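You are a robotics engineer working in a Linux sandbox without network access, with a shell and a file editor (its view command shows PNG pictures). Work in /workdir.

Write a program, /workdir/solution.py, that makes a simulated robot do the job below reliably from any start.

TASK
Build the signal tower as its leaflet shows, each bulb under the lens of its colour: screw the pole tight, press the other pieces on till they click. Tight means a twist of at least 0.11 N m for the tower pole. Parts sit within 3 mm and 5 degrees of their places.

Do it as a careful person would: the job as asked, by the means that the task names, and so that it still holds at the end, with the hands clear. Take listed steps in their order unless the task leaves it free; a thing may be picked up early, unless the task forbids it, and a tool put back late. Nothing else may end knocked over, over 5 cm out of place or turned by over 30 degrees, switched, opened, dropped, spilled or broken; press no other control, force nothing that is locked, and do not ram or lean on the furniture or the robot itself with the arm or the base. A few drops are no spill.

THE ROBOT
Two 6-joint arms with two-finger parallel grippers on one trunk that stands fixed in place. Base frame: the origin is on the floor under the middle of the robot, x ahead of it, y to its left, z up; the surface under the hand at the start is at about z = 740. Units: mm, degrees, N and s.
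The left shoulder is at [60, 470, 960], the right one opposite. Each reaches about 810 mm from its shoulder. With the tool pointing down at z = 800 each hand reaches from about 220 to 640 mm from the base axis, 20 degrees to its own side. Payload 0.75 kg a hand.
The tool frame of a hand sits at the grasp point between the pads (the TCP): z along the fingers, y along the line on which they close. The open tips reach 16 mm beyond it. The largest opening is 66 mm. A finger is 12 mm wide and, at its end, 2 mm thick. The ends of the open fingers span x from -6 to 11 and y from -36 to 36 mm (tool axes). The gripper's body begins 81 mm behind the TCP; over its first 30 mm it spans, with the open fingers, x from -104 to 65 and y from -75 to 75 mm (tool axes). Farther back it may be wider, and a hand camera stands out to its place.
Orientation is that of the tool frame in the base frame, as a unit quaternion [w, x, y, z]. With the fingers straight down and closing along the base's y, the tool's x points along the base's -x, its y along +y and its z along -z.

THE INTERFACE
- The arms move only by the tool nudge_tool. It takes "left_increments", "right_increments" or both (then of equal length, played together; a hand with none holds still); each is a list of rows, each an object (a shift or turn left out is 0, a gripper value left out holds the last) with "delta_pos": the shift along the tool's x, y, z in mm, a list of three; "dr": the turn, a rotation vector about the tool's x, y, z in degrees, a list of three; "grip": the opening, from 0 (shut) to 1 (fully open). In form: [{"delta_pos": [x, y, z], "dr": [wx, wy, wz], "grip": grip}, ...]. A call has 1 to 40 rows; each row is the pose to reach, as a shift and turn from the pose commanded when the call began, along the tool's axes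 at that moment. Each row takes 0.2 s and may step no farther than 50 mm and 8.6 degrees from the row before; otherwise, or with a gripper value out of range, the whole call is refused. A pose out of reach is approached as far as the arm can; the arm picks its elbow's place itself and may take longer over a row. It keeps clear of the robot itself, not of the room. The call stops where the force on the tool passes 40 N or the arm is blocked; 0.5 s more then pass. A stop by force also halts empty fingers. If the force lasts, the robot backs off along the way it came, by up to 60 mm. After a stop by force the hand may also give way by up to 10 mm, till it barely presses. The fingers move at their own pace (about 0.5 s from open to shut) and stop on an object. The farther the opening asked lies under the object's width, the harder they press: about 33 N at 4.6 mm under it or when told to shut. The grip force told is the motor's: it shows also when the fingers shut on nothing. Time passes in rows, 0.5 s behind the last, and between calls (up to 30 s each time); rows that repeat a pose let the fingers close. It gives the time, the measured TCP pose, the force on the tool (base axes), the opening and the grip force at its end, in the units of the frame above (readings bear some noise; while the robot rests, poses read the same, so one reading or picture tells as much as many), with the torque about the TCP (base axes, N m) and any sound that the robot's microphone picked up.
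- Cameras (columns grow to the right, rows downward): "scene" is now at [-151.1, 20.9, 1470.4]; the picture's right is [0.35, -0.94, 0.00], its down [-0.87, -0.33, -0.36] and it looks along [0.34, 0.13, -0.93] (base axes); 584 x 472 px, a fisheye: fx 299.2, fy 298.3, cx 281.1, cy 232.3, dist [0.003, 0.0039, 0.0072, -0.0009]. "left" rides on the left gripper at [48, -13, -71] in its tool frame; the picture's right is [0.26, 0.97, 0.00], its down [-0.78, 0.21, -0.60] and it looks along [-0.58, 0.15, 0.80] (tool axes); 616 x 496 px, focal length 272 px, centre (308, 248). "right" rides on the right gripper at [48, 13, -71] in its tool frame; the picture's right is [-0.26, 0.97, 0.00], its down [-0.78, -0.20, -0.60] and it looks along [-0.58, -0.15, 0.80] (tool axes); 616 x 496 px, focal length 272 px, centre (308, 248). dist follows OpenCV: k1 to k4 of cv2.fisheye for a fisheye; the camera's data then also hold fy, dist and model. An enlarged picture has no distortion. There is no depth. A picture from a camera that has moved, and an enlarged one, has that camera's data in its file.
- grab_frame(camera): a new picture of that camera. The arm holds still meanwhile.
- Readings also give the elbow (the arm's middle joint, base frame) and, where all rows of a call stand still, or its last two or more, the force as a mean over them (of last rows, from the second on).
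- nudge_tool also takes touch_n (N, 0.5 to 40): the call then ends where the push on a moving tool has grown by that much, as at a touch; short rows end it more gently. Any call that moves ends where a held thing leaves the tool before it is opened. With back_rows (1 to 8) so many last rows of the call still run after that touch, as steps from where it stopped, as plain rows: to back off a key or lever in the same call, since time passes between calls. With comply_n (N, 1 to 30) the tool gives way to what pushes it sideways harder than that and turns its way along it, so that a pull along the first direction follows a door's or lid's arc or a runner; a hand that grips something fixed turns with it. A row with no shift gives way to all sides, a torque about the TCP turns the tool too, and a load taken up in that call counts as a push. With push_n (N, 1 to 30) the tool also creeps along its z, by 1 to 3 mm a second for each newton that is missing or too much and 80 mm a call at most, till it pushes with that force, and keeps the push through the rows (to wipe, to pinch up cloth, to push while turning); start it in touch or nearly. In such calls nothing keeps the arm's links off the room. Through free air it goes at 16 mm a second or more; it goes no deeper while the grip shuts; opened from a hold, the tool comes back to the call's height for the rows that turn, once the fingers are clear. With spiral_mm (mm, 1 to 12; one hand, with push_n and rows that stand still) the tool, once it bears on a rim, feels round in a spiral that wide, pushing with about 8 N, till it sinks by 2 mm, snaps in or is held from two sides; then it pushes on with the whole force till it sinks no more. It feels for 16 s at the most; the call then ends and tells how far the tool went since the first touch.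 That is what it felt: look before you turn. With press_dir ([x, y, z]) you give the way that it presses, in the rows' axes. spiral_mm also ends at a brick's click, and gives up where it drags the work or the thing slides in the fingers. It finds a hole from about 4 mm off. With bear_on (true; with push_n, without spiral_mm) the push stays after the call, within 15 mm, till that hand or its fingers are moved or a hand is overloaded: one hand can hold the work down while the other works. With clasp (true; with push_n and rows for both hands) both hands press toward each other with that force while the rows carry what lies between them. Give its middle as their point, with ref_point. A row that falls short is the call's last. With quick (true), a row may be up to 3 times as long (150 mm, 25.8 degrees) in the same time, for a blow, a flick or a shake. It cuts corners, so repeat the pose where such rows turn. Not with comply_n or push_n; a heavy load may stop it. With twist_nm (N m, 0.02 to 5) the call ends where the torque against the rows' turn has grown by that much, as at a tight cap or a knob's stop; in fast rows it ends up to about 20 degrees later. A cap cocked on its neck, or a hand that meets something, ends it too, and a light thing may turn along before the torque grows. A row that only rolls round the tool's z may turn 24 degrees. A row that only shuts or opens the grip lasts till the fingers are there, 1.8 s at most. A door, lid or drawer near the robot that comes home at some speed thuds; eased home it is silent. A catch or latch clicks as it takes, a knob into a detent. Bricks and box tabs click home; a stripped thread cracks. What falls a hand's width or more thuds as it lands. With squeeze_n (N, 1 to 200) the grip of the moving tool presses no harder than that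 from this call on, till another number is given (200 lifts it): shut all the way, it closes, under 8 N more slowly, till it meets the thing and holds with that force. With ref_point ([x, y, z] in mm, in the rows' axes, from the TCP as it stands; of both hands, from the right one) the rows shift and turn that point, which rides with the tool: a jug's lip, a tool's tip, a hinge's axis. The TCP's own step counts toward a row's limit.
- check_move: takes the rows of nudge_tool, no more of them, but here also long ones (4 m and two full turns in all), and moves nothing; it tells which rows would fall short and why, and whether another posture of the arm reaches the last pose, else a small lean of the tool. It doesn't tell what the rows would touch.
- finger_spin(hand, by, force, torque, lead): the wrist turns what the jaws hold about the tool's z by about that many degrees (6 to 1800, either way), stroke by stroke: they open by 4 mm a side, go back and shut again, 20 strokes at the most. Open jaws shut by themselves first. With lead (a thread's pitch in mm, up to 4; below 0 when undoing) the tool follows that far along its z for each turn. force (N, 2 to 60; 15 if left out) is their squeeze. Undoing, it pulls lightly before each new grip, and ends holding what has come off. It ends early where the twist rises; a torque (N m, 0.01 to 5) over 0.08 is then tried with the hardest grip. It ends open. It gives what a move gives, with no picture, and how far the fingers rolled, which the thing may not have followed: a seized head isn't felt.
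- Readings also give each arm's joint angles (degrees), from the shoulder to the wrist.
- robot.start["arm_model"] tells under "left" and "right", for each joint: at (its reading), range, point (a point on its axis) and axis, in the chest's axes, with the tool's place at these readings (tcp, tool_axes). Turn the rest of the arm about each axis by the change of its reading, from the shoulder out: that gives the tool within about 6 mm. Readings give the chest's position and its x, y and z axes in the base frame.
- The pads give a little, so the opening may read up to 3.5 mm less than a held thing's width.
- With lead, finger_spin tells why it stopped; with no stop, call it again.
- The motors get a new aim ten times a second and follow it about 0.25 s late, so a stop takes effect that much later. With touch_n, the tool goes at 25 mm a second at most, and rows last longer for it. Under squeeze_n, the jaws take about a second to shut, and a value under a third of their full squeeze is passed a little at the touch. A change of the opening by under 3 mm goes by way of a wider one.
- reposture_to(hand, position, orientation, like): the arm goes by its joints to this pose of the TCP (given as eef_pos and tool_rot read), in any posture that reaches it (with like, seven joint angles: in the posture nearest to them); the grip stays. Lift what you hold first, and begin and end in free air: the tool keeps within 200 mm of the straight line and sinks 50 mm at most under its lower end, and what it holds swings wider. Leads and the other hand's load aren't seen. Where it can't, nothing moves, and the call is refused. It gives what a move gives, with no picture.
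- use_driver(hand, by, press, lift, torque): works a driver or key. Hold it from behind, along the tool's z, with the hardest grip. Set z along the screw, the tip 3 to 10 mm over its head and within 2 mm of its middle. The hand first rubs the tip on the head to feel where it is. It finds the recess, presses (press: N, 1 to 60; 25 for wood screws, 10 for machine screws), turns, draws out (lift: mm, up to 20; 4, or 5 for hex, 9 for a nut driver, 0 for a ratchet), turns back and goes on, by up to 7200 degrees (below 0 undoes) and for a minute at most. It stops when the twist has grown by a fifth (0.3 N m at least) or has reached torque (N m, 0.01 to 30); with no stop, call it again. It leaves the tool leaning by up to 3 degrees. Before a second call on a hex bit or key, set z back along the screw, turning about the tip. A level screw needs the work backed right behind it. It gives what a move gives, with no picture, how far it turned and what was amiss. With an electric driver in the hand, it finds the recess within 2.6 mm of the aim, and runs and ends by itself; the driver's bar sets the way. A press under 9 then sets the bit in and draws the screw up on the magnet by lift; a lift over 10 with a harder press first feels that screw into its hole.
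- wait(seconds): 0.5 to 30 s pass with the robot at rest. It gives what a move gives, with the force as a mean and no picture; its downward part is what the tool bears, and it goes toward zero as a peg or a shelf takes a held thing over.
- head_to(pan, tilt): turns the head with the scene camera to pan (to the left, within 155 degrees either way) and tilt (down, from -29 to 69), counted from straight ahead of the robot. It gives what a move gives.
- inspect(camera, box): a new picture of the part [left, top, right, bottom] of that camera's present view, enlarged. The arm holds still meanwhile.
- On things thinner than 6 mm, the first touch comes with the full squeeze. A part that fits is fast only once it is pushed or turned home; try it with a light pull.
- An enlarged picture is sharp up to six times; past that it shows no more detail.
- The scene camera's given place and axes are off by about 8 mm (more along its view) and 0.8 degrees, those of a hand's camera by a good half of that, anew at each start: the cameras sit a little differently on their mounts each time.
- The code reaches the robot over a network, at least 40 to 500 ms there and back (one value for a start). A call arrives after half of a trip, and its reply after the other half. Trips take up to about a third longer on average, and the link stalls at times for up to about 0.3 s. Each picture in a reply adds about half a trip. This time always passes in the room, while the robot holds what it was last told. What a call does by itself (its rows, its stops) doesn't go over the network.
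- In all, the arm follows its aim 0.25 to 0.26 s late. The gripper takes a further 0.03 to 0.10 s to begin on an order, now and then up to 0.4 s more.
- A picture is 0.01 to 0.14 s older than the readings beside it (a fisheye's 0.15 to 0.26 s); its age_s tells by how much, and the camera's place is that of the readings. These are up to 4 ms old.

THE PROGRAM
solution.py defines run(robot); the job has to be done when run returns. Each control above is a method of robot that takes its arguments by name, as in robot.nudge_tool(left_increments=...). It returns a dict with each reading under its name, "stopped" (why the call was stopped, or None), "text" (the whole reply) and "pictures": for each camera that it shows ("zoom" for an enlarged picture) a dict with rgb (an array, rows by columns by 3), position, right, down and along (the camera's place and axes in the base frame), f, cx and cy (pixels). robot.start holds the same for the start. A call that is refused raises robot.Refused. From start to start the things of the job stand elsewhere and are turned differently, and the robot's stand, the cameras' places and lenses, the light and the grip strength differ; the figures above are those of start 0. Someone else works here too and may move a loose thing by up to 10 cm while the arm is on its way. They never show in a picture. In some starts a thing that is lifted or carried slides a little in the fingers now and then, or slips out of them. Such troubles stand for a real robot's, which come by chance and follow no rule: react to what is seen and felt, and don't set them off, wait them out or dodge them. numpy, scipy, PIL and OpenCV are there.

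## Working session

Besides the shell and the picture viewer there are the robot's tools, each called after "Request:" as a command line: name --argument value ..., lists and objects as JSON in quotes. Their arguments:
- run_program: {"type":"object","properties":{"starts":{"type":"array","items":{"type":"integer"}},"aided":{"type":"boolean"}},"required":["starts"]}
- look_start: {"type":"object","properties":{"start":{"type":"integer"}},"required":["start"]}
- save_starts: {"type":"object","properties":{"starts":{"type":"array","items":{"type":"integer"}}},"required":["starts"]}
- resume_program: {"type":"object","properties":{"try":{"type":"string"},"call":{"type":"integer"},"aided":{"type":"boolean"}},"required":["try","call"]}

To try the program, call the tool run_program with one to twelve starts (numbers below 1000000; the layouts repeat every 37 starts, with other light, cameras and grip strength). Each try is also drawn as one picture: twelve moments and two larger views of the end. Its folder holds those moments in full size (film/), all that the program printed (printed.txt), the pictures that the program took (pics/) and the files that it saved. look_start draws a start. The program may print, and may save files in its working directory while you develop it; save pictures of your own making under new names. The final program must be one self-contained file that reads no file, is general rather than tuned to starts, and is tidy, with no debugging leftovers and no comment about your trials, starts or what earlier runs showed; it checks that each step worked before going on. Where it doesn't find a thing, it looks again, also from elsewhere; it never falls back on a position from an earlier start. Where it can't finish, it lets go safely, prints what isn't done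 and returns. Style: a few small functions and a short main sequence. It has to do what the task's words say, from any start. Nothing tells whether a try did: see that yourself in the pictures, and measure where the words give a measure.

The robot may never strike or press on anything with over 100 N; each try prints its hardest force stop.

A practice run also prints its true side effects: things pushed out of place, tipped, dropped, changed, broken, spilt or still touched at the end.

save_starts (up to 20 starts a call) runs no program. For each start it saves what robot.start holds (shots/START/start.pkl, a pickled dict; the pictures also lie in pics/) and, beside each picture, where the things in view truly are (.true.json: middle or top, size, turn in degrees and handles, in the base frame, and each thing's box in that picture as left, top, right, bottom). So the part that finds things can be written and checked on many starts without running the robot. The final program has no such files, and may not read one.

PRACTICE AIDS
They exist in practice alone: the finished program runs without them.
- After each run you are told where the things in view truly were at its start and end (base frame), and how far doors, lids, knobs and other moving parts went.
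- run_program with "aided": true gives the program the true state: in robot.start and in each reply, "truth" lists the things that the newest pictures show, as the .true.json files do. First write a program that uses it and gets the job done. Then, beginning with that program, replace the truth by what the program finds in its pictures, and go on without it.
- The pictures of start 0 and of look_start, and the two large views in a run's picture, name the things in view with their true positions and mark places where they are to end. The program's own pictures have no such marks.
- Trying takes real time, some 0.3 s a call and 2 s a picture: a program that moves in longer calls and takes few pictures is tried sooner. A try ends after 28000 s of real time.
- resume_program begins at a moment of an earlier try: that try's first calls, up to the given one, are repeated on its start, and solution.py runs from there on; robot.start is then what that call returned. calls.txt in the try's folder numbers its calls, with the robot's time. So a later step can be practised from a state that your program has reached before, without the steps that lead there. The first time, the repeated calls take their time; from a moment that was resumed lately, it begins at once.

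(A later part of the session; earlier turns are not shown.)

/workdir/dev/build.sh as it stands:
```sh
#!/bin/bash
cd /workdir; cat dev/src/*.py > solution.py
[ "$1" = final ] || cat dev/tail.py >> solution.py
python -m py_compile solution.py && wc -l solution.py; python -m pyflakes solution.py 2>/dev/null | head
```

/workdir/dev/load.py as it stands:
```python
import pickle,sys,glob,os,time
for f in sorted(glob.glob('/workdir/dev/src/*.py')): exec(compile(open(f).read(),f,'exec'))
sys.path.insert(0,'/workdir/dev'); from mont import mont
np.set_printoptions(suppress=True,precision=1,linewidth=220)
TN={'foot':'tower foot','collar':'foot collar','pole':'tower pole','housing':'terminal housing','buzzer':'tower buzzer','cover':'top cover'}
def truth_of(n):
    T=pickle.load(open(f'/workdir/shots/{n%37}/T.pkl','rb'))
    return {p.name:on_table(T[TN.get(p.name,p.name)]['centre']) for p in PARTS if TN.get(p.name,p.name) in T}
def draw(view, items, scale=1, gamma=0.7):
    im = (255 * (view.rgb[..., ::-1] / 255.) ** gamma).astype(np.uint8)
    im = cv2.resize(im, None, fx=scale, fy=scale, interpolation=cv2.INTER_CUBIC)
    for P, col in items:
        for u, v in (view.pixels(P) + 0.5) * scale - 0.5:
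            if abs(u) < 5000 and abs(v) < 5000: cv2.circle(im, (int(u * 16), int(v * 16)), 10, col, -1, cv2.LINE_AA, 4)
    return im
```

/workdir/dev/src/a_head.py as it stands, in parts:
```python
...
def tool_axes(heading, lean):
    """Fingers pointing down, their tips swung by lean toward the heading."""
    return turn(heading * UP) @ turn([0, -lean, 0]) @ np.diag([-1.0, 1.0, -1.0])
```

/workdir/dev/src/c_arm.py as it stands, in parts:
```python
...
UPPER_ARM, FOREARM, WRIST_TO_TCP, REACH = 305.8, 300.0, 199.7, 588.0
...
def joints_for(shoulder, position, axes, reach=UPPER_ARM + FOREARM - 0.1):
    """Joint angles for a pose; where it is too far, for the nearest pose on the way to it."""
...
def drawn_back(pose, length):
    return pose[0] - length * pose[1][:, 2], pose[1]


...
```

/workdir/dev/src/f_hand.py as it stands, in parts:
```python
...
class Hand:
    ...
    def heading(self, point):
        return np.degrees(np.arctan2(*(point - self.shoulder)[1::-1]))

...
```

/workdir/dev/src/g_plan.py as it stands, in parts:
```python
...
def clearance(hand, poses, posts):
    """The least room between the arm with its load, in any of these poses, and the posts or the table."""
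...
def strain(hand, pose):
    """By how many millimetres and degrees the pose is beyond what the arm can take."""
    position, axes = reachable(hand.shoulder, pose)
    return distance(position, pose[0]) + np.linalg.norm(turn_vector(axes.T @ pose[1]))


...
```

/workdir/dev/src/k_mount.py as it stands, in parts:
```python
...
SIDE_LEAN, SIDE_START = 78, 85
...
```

```bash
cd /workdir/dev/src; cat h_bench.py i_skills.py j_site.py
```

```text
# ---------------------------------------------------------------- what is where

def tower_posts(base, count):
    return [(*base[:2], FOOT.radius, TABLE_Z + 14), (*base[:2], 26, TABLE_Z + tower_shape(count).height)]


class Bench:
    """The hands, the places of the tower and the loose parts, and how many parts the tower has."""

    def __init__(self, robot):
        self.robot, self.hands = robot, [Hand(robot, side) for side in ('left', 'right')]
        self.places, self.site, self.built, self.leaflets = {}, None, 1, []
        self.offset, self.room = np.zeros(3), None  # from the head camera's places to the arms'; map of free table
        self.watcher = None  # the hand that saw the tower last

    @property
    def tower(self):
        return PARTS[0]._replace(shape=tower_shape(self.built))

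    @property
    def loose(self):
        return PARTS[self.built:]

    @property
    def open_joints(self):
        """How many of the pressed-on parts are not fast, going by the sounds."""
        return max(self.built - 3, 0) - sum(hand.snaps - hand.pops for hand in self.hands)

    def posts(self, *without):
        """All that stands on the table as upright cylinders (x, y, radius, top)."""
        posts = [(*self.places[part.name][:2], part.shape.radius, TABLE_Z + part.shape.height)
                 for part in self.loose if part.name in self.places and part.name not in without]
        if 'foot' in self.places and 'foot' not in without:
            posts += tower_posts(self.places['foot'], self.built)
        return np.array(posts + [np.add(post, [*self.offset[:2], 0, 0]) for post in self.leaflets] + [(0, 0, 0, 0)])

    def shift_by(self, shift):
        self.offset = self.offset + shift
        self.places.update({name: place + shift for name, place in self.places.items() if name != 'foot'})

    def room_at(self, points):
        """How far these points are from the table's edges and the leaflet."""
        return sample(self.room, ((points - self.offset - GRID[0, 0]) / CELL)[None, :, 1::-1])[0]

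    def park(self, *hands):
        for hand in hands or self.hands:
            spot = np.array([300, 1.06 * hand.shoulder[1], TABLE_Z + 330])
            if distance(hand.aim[0], spot) > 15:
                travel(hand, (spot, tool_axes(0, 10)), self.posts(), grip=1)

    def only(self, hand):
        self.park(*[other for other in self.hands if other is not hand])

    def survey(self):
        """Finds the tower and the loose parts with the head camera, and with the hands' what that one misses."""
        self.park()
        wide = self.robot.head_to(pan=0, tilt=55)['pictures'].get('scene') or self.robot.start['pictures']['scene']
        boxes = [np.tile([wide['cx'], wide['cy']], 2) + wide['f'] * np.array([x - 0.25, -0.34, x + 0.25, 0.16])
                 for x in (-0.4, 0, 0.4)]
        view = View(mosaic([self.robot.inspect(camera='scene', box=box.round().astype(int).tolist())['pictures']['zoom']
                            for box in boxes]))
        maps, wanted = paint_maps(view), [self.tower] + self.loose
        if self.room is None:
            table = table_mask(view, maps)
            self.room = cv2.distanceTransform(table.astype(np.uint8), cv2.DIST_L2, 5) * np.float32(CELL)
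            self.leaflets = leaflet_posts(table)
        found = {name: place + self.offset for name, place in find_parts(view, maps, wanted).items()}
        self.places.update(found)
        missing = [part for part in wanted if part.name not in found]
        for spot in self.hiding_places(view.eye, missing):
            if missing:
                missing = self.look_from_hand(spot, missing)
        self.park()
        for part in missing:
            self.places.pop(part.name, None)

    def hiding_places(self, eye, missing):
        """Where to look for parts that the head camera does not show: their last places, then all over the table."""
        last = [self.places[part.name] for part in missing if part.name in self.places]
        return last + [np.array([x, y, TABLE_Z]) for x in (400, 600) for y in (-200, 0, 200)]

    def look_from_hand(self, spot, missing):
        """Looks at the table round the spot with a hand's camera, and gives the parts that are still missing."""
        hand = min(self.hands, key=lambda one: one.radial(spot))
        self.only(hand)
        position = spot - 150 * unit((spot - hand.shoulder) * [1, 1, 0]) + 300 * UP
        travel(hand, (position, tool_axes(hand.heading(spot), 24)), self.posts(), grip=1)
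        view = hand.look((spot, 150, 50))
        seen = find_parts(view, paint_maps(view), [self.tower] + self.loose)
        names = [part.name for part in missing]
        drifts = [self.places[name] - place for name, place in seen.items() if name in self.places and name not in names]
        drifts = [drift for drift in drifts if np.linalg.norm(drift) < 50] or [np.zeros(3)]
        self.places.update({name: seen[name] + np.median(drifts, axis=0) for name in names if name in seen})
        return [part for part in missing if part.name not in seen]

    def place_of(self, part):
        if part.name not in self.places:
            raise Trouble(f'the {part.name} is nowhere to be seen')
        return self.places[part.name]


# ---------------------------------------------------------------- picking up and setting down

GOOD_FIT, SURE_FIT = 0.33, 0.48


def spot_upright(hand, part, base, spread):
    """Finds an upright part near base with the hand's camera, levels the hand by it and gives its place."""
    view = hand.look((base - 0.5 * spread * UP, part.shape.radius + spread + 6, part.shape.height + spread))
    fit = locate(view, part.shape, base, UP, spread, 3.0 if spread > 15 else 1.5)
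    if fit.score < GOOD_FIT or angle_between(fit.axis, UP) > 10:
        raise Trouble(f'the {part.name} is not where it was')
    return hand.level_by(fit)


def close_on(bench, hand, part, axes):
    """Steers the hand round the part and shuts it."""
    base = bench.place_of(part)
    bench.only(hand)
    hand.misses.append(axes)
    travel(hand, approach(grasp_pose(part, base, axes)), bench.posts(), grip=1)
    clear = part.shape.height - part.hold + 24
    for spread, gap, tolerance in ((35, clear + 6, 2.5), (10, clear - 10, 2.5), (6, 10, 3), (6, 0, 2)):
        base = spot_upright(hand, part, base, spread)
        hand.settle(drawn_back(grasp_pose(part, base, axes), gap), tolerance, run_in=gap > clear)
    hand.note_held(base, UP)
    hand.grip(0, squeeze_n=200)
    if abs(hand.width + 1 - part.width) > 4:
        raise Trouble(f'the fingers missed the {part.name}')
    hand.misses.clear()


def sight_held(hand, part, *bodies):
    """Sees anew how the part sits between the fingers, where it may have slid down. Gives the view."""
    (base, axis), fits = hand.held, []
    view = hand.look((base - 25 * UP, part.shape.radius + 12, part.shape.height + 33), *bodies)
    for slide in np.arange(0, part.shape.height - part.hold + 12, 11):
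        fits.append(locate(view, part.shape, base - slide * UP, axis, 8))
        if fits[-1].score > SURE_FIT:
            break
    fit = max(fits, key=lambda one: one.score)
    if fit.score < GOOD_FIT or hand.width < part.width - 6:
        raise Trouble(f'the {part.name} is not in the fingers as it should be')
    hand.note_held(fit.base, fit.axis)
    view.covers.append(part.shape.cover(fit.base, fit.axis))
    return view


def pick(bench, hand, part, axes):
    close_on(bench, hand, part, axes)
    hand.load = part
    hand.rise(35)
    sight_held(hand, part)


def carrying(hand, base, axes):
    """The pose, near to these axes, that holds the load upright with its base there."""
    axes = align(axes @ hand.grasped[1], UP) @ axes
    return base - axes @ hand.grasped[0], axes


def set_down(bench, hand, spot, axes):
    """Lowers the load till the table stops it, and lets go."""
    part = hand.load
    travel(hand, carrying(hand, spot + 55 * UP, axes), bench.posts(part.name), may_stop=True)
    with suppress(Trouble):
        sight_held(hand, part)
        hand.settle(carrying(hand, spot + 22 * UP, axes), 2)
    for _ in range(15):
        before = hand.read[0][2]
        hand.press(raised(hand.aim, -6), 0, may_stop=True)
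        if before - hand.read[0][2] < 2:
            break
    hand.let_go()
    bench.places[part.name] = spot
    hand.rise(70)


def way_distance(points, start, end):
    along = np.clip((points - start) @ (end - start) / max(distance(start, end) ** 2, 1), 0, 1)
    return distance(points, start + np.multiply.outer(along, end - start))


def free_spots(bench, part):
    """Places on the table with room for the part and the fingers, off the tower's site and the foot's way there."""
    spots = GRID[::4, ::4].reshape(-1, 3) + bench.offset
    posts = bench.posts(part.name)
    room = (distance(spots[:, None, :2], posts[:, :2]) - posts[:, 2]).min(1) - part.shape.radius
    way = way_distance(spots, bench.places.get('foot', bench.site), bench.site)
    return spots[(room > 30) & (bench.room_at(spots) > 50) & (way > 105) & (distance(spots, bench.site) > 140)
                 & (np.abs(spots[:, 1]) < 360) & (spots[:, 0] < 600)]


def mounting_plan(bench, part, place):
    """The best grasp for mounting the part from this place, when its turn has come."""
    earlier = PARTS[:PARTS.index(part)]
    posts = np.vstack([bench.posts(part.name, *(one.name for one in earlier)), tower_posts(bench.site, len(earlier))])
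    return plan_grasp(bench.hands, part, place, posts, lambda hand, lean: mounting_cost(hand, part, bench.site, lean))


def relay_plan(bench, part):
    """A grasp, a free spot and the axes there, to bring a part to where it is out of the way and easy to mount."""
    place, posts, spots = bench.place_of(part), bench.posts(part.name), free_spots(bench, part)
    builders = [hand for hand in bench.hands if min(mounting_cost(hand, part, bench.site, lean) for lean in (0, 16, 32)) < 4]
    stretch = np.min([np.abs(hand.radial(spots) - 460) for hand in builders or bench.hands], axis=0)
    ranks, best = distance(spots, place) + 4 * np.maximum(stretch - 90, 0), (np.inf, None)
    for _ in range(14):
        if best[0] < 6 or not np.isfinite(ranks).any():
            break
        spot = spots[ranks.argmin()]
        ranks[distance(spots, spot) < 40] = np.inf
        later = mounting_plan(bench, part, spot).cost
        if later < best[0]:
            plan = plan_grasp(bench.hands, part, place, posts,
                              lambda hand, lean: 0.04 * abs(lean - 8) + best_grasp(hand, part, spot, lean, posts, 6)[0])
            if later + plan.cost < best[0]:
                best = later + plan.cost, (plan, spot, best_grasp(plan.hand, part, spot, plan.lean, posts)[1])
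    return best


def move_aside(bench, part):
    cost, found = relay_plan(bench, part)
    if cost > 60:
        raise Trouble(f'there is no way to move the {part.name} aside')
    plan, spot, axes = found
    pick(bench, plan.hand, part, plan.axes)
    set_down(bench, plan.hand, spot, axes)


def put_back(bench, hand):
    """Stands the load on the nearest free place that the hand reaches."""
    part, posts = hand.load, bench.posts(hand.load.name)
    spots, lean = free_spots(bench, part), angle_between(hand.grasped[1], -UP)
    spots = spots[np.argsort(distance(spots, bench.place_of(part)))][:240:4]
    for limit in (EASY, 60):
        for spot in (bench.place_of(part), *spots):
            axes = best_grasp(hand, part, spot, lean, posts, limit)[1]
            if axes is not None:
                return set_down(bench, hand, spot, axes)
    raise Trouble(f'there is no room to put the {part.name} back')


# ---------------------------------------------------------------- bringing the foot to where the arms can build on it

UPRIGHT_REACH = 574  # from a shoulder, for a hand that points straight down


def in_the_way(bench, site):
    """The loose parts that the foot would run into on its way to the site."""
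    foot = bench.place_of(PARTS[0])
    return [part for part in bench.loose if part.name in bench.places and distance(site, foot) > 1
            and way_distance(bench.places[part.name], foot, site) < FOOT.radius + part.shape.radius + 14]


def choose_site(bench):
    """A place that one hand reaches pointing straight down and the other leaning, with few parts in the way."""
    foot, spots = bench.place_of(PARTS[0]), GRID[::2, ::2].reshape(-1, 3) + bench.offset
    spots = np.vstack([foot, spots[bench.room_at(spots) > FOOT.radius + 10]])
    near, far = np.sort([hand.radial(spots) for hand in bench.hands], axis=0)
    places = np.array([bench.places[part.name] for part in bench.loose if part.name in bench.places] + [np.zeros(3)])

    def cost(k):
        crowding = np.clip((125 - distance(places, spots[k])) / 12, 0, 3).sum()
        dragging = (k > 0) * (8 + 0.02 * distance(spots[k], foot))
        return dragging + 5 * len(in_the_way(bench, spots[k])) + crowding + 0.0025 * max(0, far[k] - 560) ** 2

    return spots[min(np.flatnonzero((near < UPRIGHT_REACH - 8) & (far < 760)), key=cost, default=0)]


def drag_plan(bench):
    foot, posts = bench.place_of(PARTS[0]), bench.posts('foot')
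    stations = [foot + share * (bench.site - foot) for share in (0.35, 0.7, 1)]
    return plan_grasp(bench.hands, PARTS[0], foot, posts, lambda hand, lean: 0.05 * lean + max(
        grasp_cost(hand, PARTS[0], spot, tool_axes(hand.heading(spot), lean), posts) for spot in stations))


def drag_foot(bench, plan):
    """The foot is too heavy to lift, so a hand slides it along by its hexagon."""
    hand = plan.hand
    close_on(bench, hand, PARTS[0], plan.axes)
    hand.play([raised(hand.aim, 15)])
    for _ in range(4):
        base = hand.held[0]
        missing = (bench.site - base) * [1, 1, 0]
        if np.linalg.norm(missing) < 6:
            break
        spin = turn((hand.heading(bench.site) - hand.heading(base)) * UP)
        hand.play(straight(hand.aim, (hand.aim[0] + missing, spin @ hand.aim[1]), 8, 2))
    bench.places['foot'] = on_table(hand.held[0])
    hand.let_go()
    hand.rise(60)
    sight_tower(bench, hand, plan.lean, 35)


def foot_is_placed(bench):
    foot = bench.place_of(PARTS[0])
    return distance(foot, bench.site) < 20 and min(hand.radial(foot) for hand in bench.hands) < UPRIGHT_REACH + 6


def place_foot(bench):
    bench.site = choose_site(bench)
    if not foot_is_placed(bench):
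        for part in in_the_way(bench, bench.site):
            move_aside(bench, part)
        plan = drag_plan(bench)
        if plan.cost > 60:
            raise Trouble('no hand can slide the foot nearer')
        drag_foot(bench, plan)
    if not foot_is_placed(bench):
        raise Trouble('the foot is out of reach')
    bench.site = bench.place_of(PARTS[0])


def clear_site(bench):
    """Moves the parts aside that would be hard to get at once the tower stands tall."""
    for part in bench.loose:
        if part.name in bench.places and distance(bench.places[part.name], bench.site) < 190:
            cost = mounting_plan(bench, part, bench.places[part.name]).cost
            if cost > EASY and relay_plan(bench, part)[0] < cost:
                move_aside(bench, part)
```

```bash
cd /workdir/dev/src; cat k_mount.py z_main.py; cat ../tail.py
```

```text
# ---------------------------------------------------------------- putting a part on the tower

POLE_THREAD = 7.0  # how far the pole goes down on its thread


def sight_tower(bench, hand, lean, spread):
    """Finds the tower with the empty hand's camera, from above and a little in front."""
    tower, base = bench.tower, bench.place_of(PARTS[0])
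    if hand.sighting:
        hand.error = hand.sighting[1]
    position = base + (tower.shape.height + 45) * UP - (35 + lean) * unit((base - hand.shoulder) * [1, 1, 0])
    bench.only(hand)
    travel(hand, (position, tool_axes(hand.heading(base), min(lean, 24))), bench.posts(), grip=1)
    base = spot_upright(hand, tower, base, spread)
    hand.sighting, bench.watcher, bench.places['foot'] = (base, hand.error), hand, on_table(base)


def sight_with_tower(hand, part, spread):
    """Fits the part between the fingers and the tower under it in one picture. Gives the tower's base."""
    tower, base = tower_shape(PARTS.index(part)), hand.sighting[0]
    low = tower.height - 70 if tower.height > 140 else 0
    view = sight_held(hand, part, (base + (low - spread / 2) * UP, (28 if low else FOOT.radius) + spread, tower.height - low))
    fit = locate(view, tower, base, UP, spread, 1.0)
    if fit.score < GOOD_FIT:
        raise Trouble(f'the tower is not seen under the {part.name}')
    base = hand.level_by(fit)
    hand.sighting = base, hand.error
    return base


def line_up(hand, axes):
    """Steers the load till it is seen on the tower's axis, just over where the two meet."""
    part = hand.load
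    for spread, gap in [(14, 12), (5, 3)] + [(3, 3)] * 4:
        entry = sight_with_tower(hand, part, spread) + (part.seat + part.entry + gap) * UP
        if np.linalg.norm((entry - hand.held[0]) * [1, 1, 0.3]) < 0.9 and angle_between(hand.held[1], UP) < 1.3:
            break
        hand.settle(carrying(hand, entry, axes), 0.8 if gap < 5 else 2)


def press_home(hand):
    """Presses the load down, harder by steps, and tells whether it went home. Pole and collar only slip on."""
    part, snaps = hand.load, hand.snaps
    seat = hand.sighting[0][2] + part.seat + POLE_THREAD * (part.shape is POLE)
    seated = raised(hand.aim, seat - hand.held[0][2])
    for force in (0, 3, 7, 12, 18, 24)[:5 if part.shape is BULB else 6]:
        stopped = hand.press(seated, force, may_stop=True)
        gap = hand.held[0][2] - seat
        if hand.snaps > snaps or (part.shape in (POLE, COLLAR) and gap < 2.5):
            return True
        if stopped or (force >= 12 and gap > min(part.entry - 2.5, 6)):
            break
    hand.press(seated, 0, may_stop=True)
    return hand.snaps > snaps


def seat_miss(hand, part, height=0.0):
    """How far the part is seen off its place on the tower, by the hand that is open round it."""
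    hand.note_held(hand.sighting[0] + (part.seat + height) * UP, UP)
    base = sight_with_tower(hand, part, 8)
    return hand.held[0] - base - part.seat * UP


def is_centred(hand, part):
    with suppress(Trouble):
        return np.linalg.norm(seat_miss(hand, part)) < 2


def put_on(bench, hand, lean):
    """Carries the load over the tower and presses it home. The collar has play, and is set anew till it is centred."""
    part, (base, hand.error) = hand.load, hand.sighting
    axes = tool_axes(hand.heading(base), lean)
    travel(hand, carrying(hand, base + (part.seat + safe_gap(part)) * UP, axes), bench.posts(part.name))
    for left in reversed(range(4)):
        line_up(hand, axes)
        if press_home(hand):
            hand.let_go()
            if part.shape is not COLLAR or is_centred(hand, part) or not left:
                return
            hand.grip(0)
            hand.load = part
        hand.rise(25)
    raise Trouble(f'the {part.name} does not go on')


def mount(bench, part):
    bench.site = bench.place_of(PARTS[0])
    plan = mounting_plan(bench, part, bench.place_of(part))
    if plan.cost > EASY and relay_plan(bench, part)[0] < plan.cost - 4:
        move_aside(bench, part)
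        plan = mounting_plan(bench, part, bench.place_of(part))
    if plan.cost > 60:
        raise Trouble(f'no hand can bring the {part.name} to the tower')
    if bench.watcher is not plan.hand:
        sight_tower(bench, plan.hand, plan.lean, 30)
    pick(bench, plan.hand, part, plan.axes)
    put_on(bench, plan.hand, plan.lean)
    bench.built += 1
    plan.hand.rise(60)


# ---------------------------------------------------------------- screwing the pole tight

STROKE = -150, 120  # the wrist's roll from and to
TIGHT = 0.14  # N m: the 0.11 asked for and some to spare


def roll_of(hand):
    return joints_for(hand.shoulder, *hand.aim)[5]


def roll_lag(hand):
    return roll_of(hand) - joints_for(hand.shoulder, *hand.read)[5]


def firm_up(hand, level):
    """Turns on slowly, pressing the foot ever harder on the table. The soft roll joint's lag tells the twist."""
    lags = []
    for force in (8, 13, 18):
        hand.press(rolled(level, roll_of(hand)), force)
        hand.roll(10, 3)
        lags.append(roll_lag(hand))
    hand.press(rolled(level, roll_of(hand)), 0)
    hand.grip(1)
    hand.roll(8, 3)
    idle = roll_lag(hand)
    hand.aim = rolled(hand.aim, FRICTION[5] - idle)  # a stop leaves the command a little off the pose that is read
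    return STIFFNESS[5] * np.radians(max(lags) - idle)


def reach_round_pole(bench, hand):
    """Brings the open fingers round the pole on its stud, and gives how far the pole has yet to go down."""
    pole, height = PARTS[2], POLE_THREAD / 2
    sight_tower(bench, hand, 0, 20)
    for gap, tolerance in ((35, 2), (10, 1.5), (0, 0.8)):
        base = hand.sighting[0]
        hand.settle(raised(grasp_pose(pole, base + (pole.seat + height) * UP, tool_axes(hand.heading(base), 0)), gap), tolerance)
        height = seat_miss(hand, pole, height)[2]
    return height


def screw_tight(bench):
    """Turns the pole down stroke by stroke, till it stands on the hexagon and takes a firm twist."""
    hand = min(bench.hands, key=lambda one: one.radial(bench.place_of(PARTS[0])))
    height = reach_round_pole(bench, hand)
    rest = rolled(hand.aim, -roll_of(hand))
    for stroke in range(12):
        level = raised(rest, -min(stroke, height))
        hand.roll(STROKE[0] - roll_of(hand), 23)
        hand.grip(0, squeeze_n=200)
        hand.press(rolled(level, STROKE[0]), 10)
        if hand.roll(STROKE[1] - STROKE[0], 15, twist_nm=0.14, may_stop=True) or stroke > height:
            twist = firm_up(hand, level)
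            hand.roll(-roll_of(hand), 23)
            if twist > TIGHT and seat_miss(hand, PARTS[2])[2] < 1.5:
                return hand.rise(60)
        else:
            hand.press(rolled(level, roll_of(hand)), 0)
            hand.grip(0.65)
    raise Trouble('the pole does not come tight')


# ---------------------------------------------------------------- pressing a joint home again

SIDE_LEAN, SIDE_START = 78, 85


def side_pose(part, base, axes):
    return base + (part.seat + min(18, part.shape.height / 2)) * UP - axes @ PAD, axes


def side_plan(bench, part):
    """The hand and the axes that best reach a part of the finished tower from the side."""
    base, posts = bench.place_of(PARTS[0]), bench.posts('foot')

    def cost(plan):
        pose = side_pose(part, base, plan[1])
        path = [pose] + [raised(drawn_back(pose, SIDE_START), height) for height in (0, 100)]
        bend = joints_for(plan[0].shoulder, *pose)[4]
        return sum(strain(plan[0], step) for step in path) + max(0, 30 - clearance(plan[0], path, posts)) \
            + 0.05 * abs(bend - 70) + 4 * sum(np.allclose(plan[1], other, atol=0.3) for other in plan[0].misses)

    return min(((hand, tool_axes(hand.heading(base) + offset, SIDE_LEAN))
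                for hand in bench.hands for offset in range(-120, 121, 10)), key=cost)


def bear(hand, way, snaps):
    """Pushes down (1) or pulls up (-1) ever harder, till the hand has heard more snaps than these or has moved."""
    rest = hand.read
    for force in range(3, 34, 3):
        if hand.snaps == snaps and way * (rest[0][2] - hand.read[0][2]) < 4:
            hand.press(rest, way * force)


def press_from_side(bench, part):
    """Grips a part of the tower lightly from the side and presses it down."""
    (hand, axes), base = side_plan(bench, part), bench.place_of(PARTS[0])
    bench.only(hand)
    hand.misses.append(axes)
    travel(hand, drawn_back(side_pose(part, base, axes), SIDE_START), bench.posts(), grip=1)
    for spread, gap, tolerance in ((30, 55, 3), (10, 35, 2), (6, 18, 2), (5, 0, 1.5), (4, 0, 1)):
        base = spot_upright(hand, bench.tower, base, spread)
        hand.settle(drawn_back(side_pose(part, base, axes), gap), tolerance, run_in=False)
    snaps = hand.snaps
    hand.grip(0, squeeze_n=10)
    for way in (1, -1, 1):
        bear(hand, way, snaps)
    hand.let_go()
    hand.glide(drawn_back(hand.read, SIDE_START))


def make_fast(bench):
    """Pressing on top can pop a joint below, mostly the housing's. Those are pressed home again."""
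    housing, upper = PARTS[3], [part for part in PARTS[4:] if part.shape is not BULB]
    for part in [housing] * 3 + upper + [housing] * 2:
        if bench.open_joints > 0:
            press_from_side(bench, part)
    if bench.open_joints > 0:
        raise Trouble('a joint of the tower is not fast')


# ---------------------------------------------------------------- the job

def take_stock(bench):
    """Finds everything, and learns from a hand's look at the foot how far the head camera is off."""
    bench.survey()
    foot = bench.place_of(PARTS[0])
    sight_tower(bench, min(bench.hands, key=lambda hand: hand.radial(foot)), 24, 45)
    bench.shift_by(bench.places['foot'] - foot)


def empty_hands(bench):
    """Stands what a hand carries on the table, lets go of anything else and draws back."""
    for hand in bench.hands:
        if hand.load and hand.width > 5:
            hand.rise(50)
            with suppress(Trouble, bench.robot.Refused):
                put_back(bench, hand)
        hand.let_go()
        hand.glide(drawn_back(hand.read, 50))


def attempt(bench, step, *arguments):
    """Does a step. After a trouble it empties the hands, looks at everything anew and tries again."""
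    for tries in range(4):
        try:
            if tries:
                bench.watcher = None
                bench.survey()
            return step(bench, *arguments)
        except (Trouble, bench.robot.Refused) as trouble:
            print(f'Trouble: {trouble}.')
            empty_hands(bench)
    raise Trouble(f'{step.__name__} failed')


def run(robot):
    bench = Bench(robot)
    try:
        for step in (take_stock, place_foot, clear_site):
            attempt(bench, step)
        for part in PARTS[1:]:
            attempt(bench, mount, part)
            if part.shape is POLE:
                attempt(bench, screw_tight)
        attempt(bench, make_fast)
        print('The signal tower is built.')
    except Trouble as trouble:
        print(f'Not done: {trouble}. Not mounted: {", ".join(part.name for part in bench.loose) or "nothing"}.')
    with suppress(Trouble):
        bench.park()


# ======== dev harness
import time as _time, traceback as _tb, pickle as _pk
cv2.setNumThreads(1)
np.set_printoptions(suppress=True, precision=1, linewidth=250)
_F = open('log.txt', 'w', buffering=1); _S = dict(n=0, t=0, truth={}, k=0, hand=None, bench=None)
_TN = {'foot': 'tower foot', 'collar': 'foot collar', 'pole': 'tower pole', 'housing': 'terminal housing', 'buzzer': 'tower buzzer', 'cover': 'top cover'}
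def _log(*a): print('#%d t%.0f c%.0f' % (_S['n'], _S['t'], _time.process_time()), *a, file=_F)
_print = print
def print(*a, **k):
    if 'file' not in k: _log('PRINT', *a)
    _print(*a, **k)
def _tr(name):
    t = _S['truth'].get(_TN.get(name, name))
    return '' if not t else '%s(%d %d %d t%d)' % (name, *t['centre'][:2], t['foot_top_z'][0], t['tilt'])
class _Proxy:
    def __init__(s, r): s._r, s.start, s.Refused = r, r.start, r.Refused
    def __getattr__(s, name):
        def call(**kw):
            try: r = getattr(s._r, name)(**kw)
            except s.Refused as e: _log('REFUSED', name, e); raise
            _S['n'] += 1; _S['t'] = r.get('t', _S['t'])
            if r.get('pictures'): _S['truth'] = {t['name']: t for t in r.get('truth') or []}
            extra = [l[:200] for l in r['text'].split('\n') if l and not l.startswith(('t:', 'left_', 'right_', 'chest', 'head pan', 'left joints', 'right joints', 'stops so far'))]
            if (name == 'nudge_tool' and (extra or r['stopped'])) or 'heard' in r['text']: _log('   !!', name if name != 'nudge_tool' else '', (r['stopped'] or '')[:70], [e for e in extra if not e.startswith('stopped')])
            if name == 'nudge_tool': _S['reply'] = r
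            if name == 'inspect' and kw['camera'] != 'scene':
                h = _S['hand']; e0, a0 = camera_of(h.lens); p0 = np.array(s.start[h.side + '_eef_pos']); R0 = Rotation.from_quat(np.roll(s.start[h.side + '_tool_rot'], -1)).as_matrix()
                e, a = camera_of(r['pictures']['zoom']); d = e - h.read[0] - h.read[1] @ R0.T @ (e0 - p0); w = turn_vector(a @ (h.read[1] @ R0.T @ a0).T)
                if np.linalg.norm(d) > 0.5 or np.linalg.norm(w) > 0.3: _log('   DRIFT', d, w)
            return r
        return call
_locate = locate
def locate(view, shape, base, axis, spread, tilt=3.0):
    fit = _locate(view, shape, base, axis, spread, tilt)
    if _S.get('quiet'): return fit
    name = [p.name.split()[-1] for p in PARTS if p.shape is shape][:1] or ['tower']
    _S['k'] += 1; who = _S.get('part')
    _log('   fit', name[0], 'sc %.2f' % fit.score, 'moved', fit.base + pivot_height(shape) * fit.axis - base - pivot_height(shape) * axis, 'tilt %.1f' % angle_between(fit.axis, axis), 'base', fit.base, _tr('foot' if name[0] in ('tower', 'foot') else who if who and who.endswith(name[0]) else name[0]))
    im = getattr(view, '_im', None)
    if im is None: im = view._im = (255 * (view.rgb[..., ::-1] / 255.) ** 0.65).astype(np.uint8)
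    P = shape.outline(fit.base, fit.axis, view.eye, 1.5)[0]; P = P[view.uncovered(P)]
    for u, v in view.pixels(P):
        if abs(u) < 3000 and abs(v) < 3000: cv2.circle(im, (int(u * 16), int(v * 16)), 12, (0, 255, 255) if name[0] in ('tower', 'foot') else (255, 0, 255), -1, cv2.LINE_AA, 4)
    cv2.putText(im, '#%d %.2f' % (_S['n'], fit.score), (4, 40 if name[0] in ('tower', 'foot') else 20), 0, 0.6, (0, 0, 255), 2)
    cv2.imwrite('fit%04d.jpg' % _S['n'], im, [cv2.IMWRITE_JPEG_QUALITY, 85])
    _VIEWS.append(dict(n=_S['n'], eye=view.eye, axes=view.axes, name=name[0], base=base, axis=axis, spread=spread, tilt=tilt, fit=tuple(fit), built=_S['bench'].built, pose=_S['hand'].pose, width=_S['hand'].width, part=who))
    return fit
_VIEWS = []
_find_parts = find_parts
def find_parts(view, maps, parts):
    _S['quiet'] = True
    try: found = _find_parts(view, maps, parts)
    finally: _S['quiet'] = False
    im = (255 * (view.rgb[..., ::-1] / 255.) ** 0.7).astype(np.uint8)
    for p in parts:
        if p.name in found:
            for u, v in view.pixels(p.shape.outline(found[p.name], UP, view.eye, 2)[0]): cv2.circle(im, (int(u), int(v)), 1, (255, 0, 255), -1)
    cv2.imwrite('find%04d.jpg' % _S['n'], im)
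    _log('found', {k: v[:2].round() for k, v in found.items()}, 'missing', [p.name for p in parts if p.name not in found])
    return found
def _short(a):
    if isinstance(a, Part): return a.name
    if isinstance(a, Hand): return a.side
    if isinstance(a, Plan): return '%s lean %s cost %.1f' % (a.hand and a.hand.side, a.lean, a.cost)
    if isinstance(a, np.ndarray): return str(a) if a.ndim == 1 else 'R'
    if isinstance(a, float): return '%.3f' % a
    if isinstance(a, (int, float, bool, str)) or a is None: return str(a)
    return ''
def _wrap(name, after=False):
    f = globals()[name]
    def g(*a, **k):
        for x in a:
            if isinstance(x, Part) and name in ('close_on', 'mount', 'press_from_side'): _S['part'] = x.name
        if not after: _log(name.upper(), *map(_short, a))
        r = f(*a, **k)
        if after: _log(name.upper(), *map(_short, a), '->', _short(r), _tr(_S.get('part', '')), _tr('foot'))
        return r
    globals()[name] = g
for _n in 'mount move_aside drag_foot pick set_down sight_tower put_on screw_tight empty_hands put_back press_from_side make_fast'.split(): _wrap(_n)
for _n in 'seat_miss press_home choose_site firm_up'.split(): _wrap(_n, True)
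def _wrapm(name, text):
    f = getattr(Hand, name)
    def g(s, *a, **k):
        _S['hand'] = s; n = _S['n']; r = f(s, *a, **k)
        if text: _log('  ', name, s.side[0], text(s, a, _S['n'] - n))
        return r
    setattr(Hand, name, g)
_force = lambda s: 'F %s T %s' % (np.array(_S['reply'][s.side + '_wrist_force']), _S['reply'][s.side + '_torque'])
_wrapm('look', None)
_wrapm('settle', lambda s, a, n: 'n%d miss %s lag %s' % (n, a[0][0] - s.read[0], s.aim[0] - s.read[0]))
_wrapm('press', lambda s, a, n: '%sN read %s held %s %s' % (a[1], s.read[0], s.held[0] if s.grasped else '', _force(s)))
_wrapm('grip', lambda s, a, n: '%s w %.1f gf %s read %s' % (a[0], s.width, _S['reply'][s.side + '_grip_force'], s.read[0]))
_wrapm('roll', lambda s, a, n: '%.0f -> %.0f lag %.1f read %s %s' % (a[0], roll_of(s), roll_of(s) - joints_for(s.shoulder, *s.read)[5], s.read[0], _force(s)))
_wrapm('glide', lambda s, a, n: 'miss %s turn %s' % (a[0][0] - s.read[0], turn_vector(a[0][1] @ s.read[1].T)))
_wrapm('level_by', lambda s, a, n: 'E %s' % turn_vector(s.error))
_MOVES = []
_send = Hand.send
def _sendlog(s, poses, *a, **k):
    import sys as _sys
    before = s.aim, s.read; t0 = _S['t']
    try: return _send(s, poses, *a, **k)
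    finally:
        f = _sys._getframe(1); chain = []
        while f and len(chain) < 7: chain.append(f.f_code.co_name); f = f.f_back
        _MOVES.append(dict(n=_S['n'], t0=t0, t=_S['t'], side=s.side, before=before, poses=poses, aim=s.aim, read=s.read, load=s.load and s.load.name, chain=chain, F=_S.get('reply', {}).get(s.side + '_wrist_force')))
Hand.send = _sendlog
_binit = Bench.__init__
def _bi(s, robot): _S['bench'] = s; _binit(s, robot)
Bench.__init__ = _bi
_run = run
def run(robot):
    try: _run(_Proxy(robot))
    except Exception: _log(_tb.format_exc()); _print('CRASH', _tb.format_exc().splitlines()[-1])
    finally: _pk.dump(_VIEWS, open('views.pkl', 'wb')); _pk.dump(_MOVES, open('moves.pkl', 'wb')); _log('END')
```

```bash
cd /workdir; cat /tmp/sp.py; python - <<'E'
import re
p='dev/src/k_mount.py'
s=open(p).read()
old=s[s.index("        bend = joints_for(plan[0].shoulder, *pose)[4]"):s.index("    return min(((hand, tool_axes(hand.heading(base) + offset, SIDE_LEAN))")]
new='''        bend, wrist = joints_for(plan[0].shoulder, *pose)[4], drawn_back(path[1], WRIST_TO_TCP)[0]
        return sum(strain(plan[0], step) for step in path) + max(0, 30 - clearance(plan[0], path, posts)) \\
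            + 0.05 * abs(bend - 70) + 0.02 * max(0, 230 - wrist[0]) \\
            + 4 * sum(np.allclose(plan[1], other, atol=0.3) for other in plan[0].misses)

'''
s=s.replace(old,new)
open(p,'w').write(s)
E
dev/build.sh; python /tmp/sp.py 2>&1 | tail -40
```

```text
exec(open('dev/load.py').read())
class R: pass
r=R(); r.start=pickle.load(open('shots/0/start.pkl','rb'))
b=Bench(r); b.built=12
b.leaflets=[(x,y,20,850) for x in (690,) for y in range(-200,200,20)]+[(740,y,30,1010) for y in range(-200,200,20)]
for foot in [(385,-16),(415,29),(322,-10),(286,28),(450,-60),(430,100),(480,-120),(300,-120),(500,150),(520,0)]:
    b.places={'foot':on_table(foot)}
    for part in (PARTS[3],PARTS[9],PARTS[11]):
        t=time.time(); h,ax=side_plan(b,part); pose=side_pose(part,b.places['foot'],ax); back=drawn_back(pose,SIDE_START)
        off=(np.degrees(np.arctan2(ax[1,2],ax[0,2]))-h.heading(pose[0])+180)%360-180
        print(foot,part.name,h.side,'rad %.0f off %.0f'%(h.radial(pose[0]),off),joints_for(h.shoulder,*pose),joints_for(h.shoulder,*back),'strain %.1f %.1f %.1f'%(strain(h,pose),strain(h,back),strain(h,raised(back,100))),'clear %.0f %.0f'%(clearance(h,[pose,back],b.posts('foot')),clearance(h,[back],b.posts())),back[0]-200*ax[:,2])
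1496 solution.py
(385, -16) housing right rad 556 off 50 [  34.9  -29.1   79.9   98.3   67.8 -140.2] [  24.6  -34.3   86.9   90.7   74.3 -141.6] strain 0.0 0.0 0.0 clear 44 53 [ 455.2 -289.4  894. ]
(385, -16) red lens right rad 556 off 50 [  34.9  -44.4   81.8   92.7   66.5 -125.7] [  24.6  -49.8   87.5   86.5   74.7 -126.2] strain 0.0 0.0 0.0 clear 160 53 [ 455.2 -289.4 1010. ]
(385, -16) cover right rad 556 off 50 [  34.9  -50.3   79.6   89.2   66.4 -117. ] [  24.6  -55.6   84.8   84.3   75.4 -117.4] strain 0.0 0.0 0.0 clear 201 54 [ 455.2 -289.4 1066. ]
(415, 29) housing left rad 564 off -50 [-32.  -28.2  77.8 -98.1  67.4 139. ] [-21.8 -33.5  85.1 -90.8  74.  140.6] strain 0.0 0.0 0.0 clear 44 53 [469.6 305.9 894. ]
(415, 29) red lens left rad 564 off -50 [-32.  -43.4  79.7 -92.4  66.2 124.6] [-21.8 -48.8  85.7 -86.6  74.3 125.3] strain 0.0 0.0 0.0 clear 160 53 [ 469.6  305.9 1010. ]
(415, 29) cover left rad 564 off -50 [-32.  -49.1  77.6 -88.9  66.1 116. ] [-21.8 -54.5  83.  -84.3  75.  116.6] strain 0.0 0.0 0.0 clear 185 54 [ 469.6  305.9 1066. ]
(322, -10) housing right rad 527 off 50 [  39.6  -32.2   87.5   99.    69.2 -144.9] [  28.5  -37.    93.5   90.1   75.5 -145.6] strain 0.0 0.0 0.0 clear 44 53 [ 420.1 -274.7  894. ]
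(322, -10) red lens right rad 527 off 50 [  39.6  -48.4   89.3   93.3   67.7 -129.5] [  28.5  -53.4   94.1   86.1   76.  -129.3] strain 0.0 0.0 0.0 clear 160 53 [ 420.1 -274.7 1010. ]
(322, -10) cover right rad 527 off 50 [  39.6  -54.7   87.2   89.9   67.4 -120.5] [  28.5  -59.6   91.3   83.9   76.8 -120.2] strain 0.0 0.0 0.0 clear 216 54 [ 420.1 -274.7 1066. ]
(286, 28) housing left rad 494 off -50 [-40.4 -35.3  95.5 -99.3  70.9 149.9] [-28.5 -39.7 100.4 -88.9  76.8 150. ] strain 0.0 0.0 0.0 clear 44 53 [395.8 288.  894. ]
(286, 28) red lens left rad 494 off -50 [-40.4 -52.7  97.4 -93.6  69.2 133.5] [-28.5 -57.3 101.  -85.   77.7 132.6] strain 0.0 0.0 0.0 clear 160 53 [ 395.8  288.  1010. ]
(286, 28) cover left rad 494 off -50 [-40.4 -59.5  95.2 -90.2  68.9 123.9] [-28.5 -64.   98.3 -83.1  78.7 123. ] strain 0.0 0.0 0.0 clear 216 54 [ 395.8  288.  1066. ]
(450, -60) housing right rad 564 off 50 [  27.3  -28.2   77.8   98.1   67.4 -139. ] [  17.1  -33.5   85.1   90.8   74.  -140.6] strain 0.0 0.0 0.0 clear 44 53 [ 481.7 -340.5  894. ]
(450, -60) red lens right rad 564 off 50 [  27.3  -43.4   79.7   92.4   66.2 -124.6] [  17.1  -48.8   85.7   86.6   74.3 -125.3] strain 0.0 0.0 0.0 clear 157 53 [ 481.7 -340.5 1010. ]
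(450, -60) cover right rad 564 off 50 [  27.3  -49.1   77.6   88.9   66.1 -116. ] [  17.1  -54.5   83.    84.3   75.  -116.6] strain 0.0 0.0 0.0 clear 167 54 [ 481.7 -340.5 1066. ]
(430, 100) housing left rad 521 off -50 [-23.9 -32.8  89.1 -99.1  69.6 145.9] [-12.7 -37.6  94.9 -89.9  75.8 146.5] strain 0.0 0.0 0.0 clear 44 53 [454.5 381.2 894. ]
(430, 100) red lens left rad 521 off -50 [-23.9 -49.3  90.9 -93.4  68.  130.3] [-12.7 -54.2  95.5 -85.9  76.4 130. ] strain 0.0 0.0 0.0 clear 160 53 [ 454.5  381.2 1010. ]
(430, 100) cover left rad 521 off -50 [-23.9 -55.6  88.8 -90.   67.7 121.2] [-12.7 -60.5  92.7 -83.8  77.2 120.8] strain 0.0 0.0 0.0 clear 197 54 [ 454.5  381.2 1066. ]
(480, -120) housing right rad 545 off 50 [  19.8  -30.4   83.    98.7   68.4 -142.2] [   9.2  -35.4   89.6   90.5   74.8 -143.3] strain 0.0 0.0 0.0 clear 44 53 [ 479.1 -402.3  894. ]
(480, -120) red lens right rad 545 off 50 [  19.8  -46.1   84.9   93.    67.  -127.3] [   9.2  -51.2   90.2   86.4   75.2 -127.5] strain 0.0 0.0 0.0 clear 141 53 [ 479.1 -402.3 1010. ]
(480, -120) cover right rad 545 off 50 [  19.8  -52.1   82.8   89.5   66.8 -118.4] [   9.2  -57.2   87.5   84.2   75.9 -118.5] strain 0.0 0.0 0.0 clear 156 54 [ 479.1 -402.3 1066. ]
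(300, -120) housing left rad 635 off -60 [-50.1 -11.   39.3 -84.9  73.7 116.3] [-41.6 -16.2  46.5 -81.4  80.8 119.2] strain 0.0 0.0 0.0 clear 44 53 [473.2 102.9 894. ]
(300, -120) red lens right rad 422 off 50 [  28.4  -61.1  112.8   92.5   72.7 -140.8] [  14.   -65.   114.2   80.9   82.  -138.7] strain 0.0 0.0 0.0 clear 160 53 [ 375.7 -391.9 1010. ]
(300, -120) cover right rad 422 off 50 [  28.4  -69.3  110.6   89.2   72.5 -129.8] [  14.   -72.8  111.2   79.6   83.8 -128. ] strain 0.0 0.0 0.0 clear 216 54 [ 375.7 -391.9 1066. ]
(500, 150) housing left rad 542 off -50 [-15.9 -30.7  83.8 -98.7  68.5 142.6] [ -5.2 -35.7  90.3 -90.4  74.9 143.7] strain 0.0 0.0 0.0 clear 44 53 [480.3 431.6 894. ]
(500, 150) red lens left rad 542 off -50 [-15.9 -46.5  85.6 -93.1  67.1 127.7] [ -5.2 -51.6  90.9 -86.3  75.3 127.8] strain 0.0 0.0 0.0 clear 139 53 [ 480.3  431.6 1010. ]
(500, 150) cover left rad 542 off -50 [-15.9 -52.5  83.5 -89.6  66.9 118.8] [ -5.2 -57.6  88.1 -84.1  76.1 118.8] strain 0.0 0.0 0.0 clear 149 54 [ 480.3  431.6 1066. ]
(520, 0) housing left rad 655 off -50 [-29.6 -14.1  46.  -92.1  63.4 119.8] [-21.2 -22.   59.  -89.5  70.4 125.3] strain 0.0 0.0 0.0 clear 44 53 [547.5 280.9 894. ]
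(520, 0) red lens left rad 655 off 50 [ -61.6  -27.4   48.6   86.8   63.5 -107.9] [ -70.   -35.    59.7   85.2   71.  -112.3] strain 0.0 0.0 0.0 clear 160 53 [ 238.6  -21.7 1010. ]
(520, 0) cover left rad 655 off 50 [-61.6 -31.7  45.7  83.3  64.2 -99.9] [ -70.   -39.4   56.5   82.7   71.8 -104.3] strain 0.0 0.0 0.0 clear 176 54 [ 238.6  -21.7 1066. ]
```

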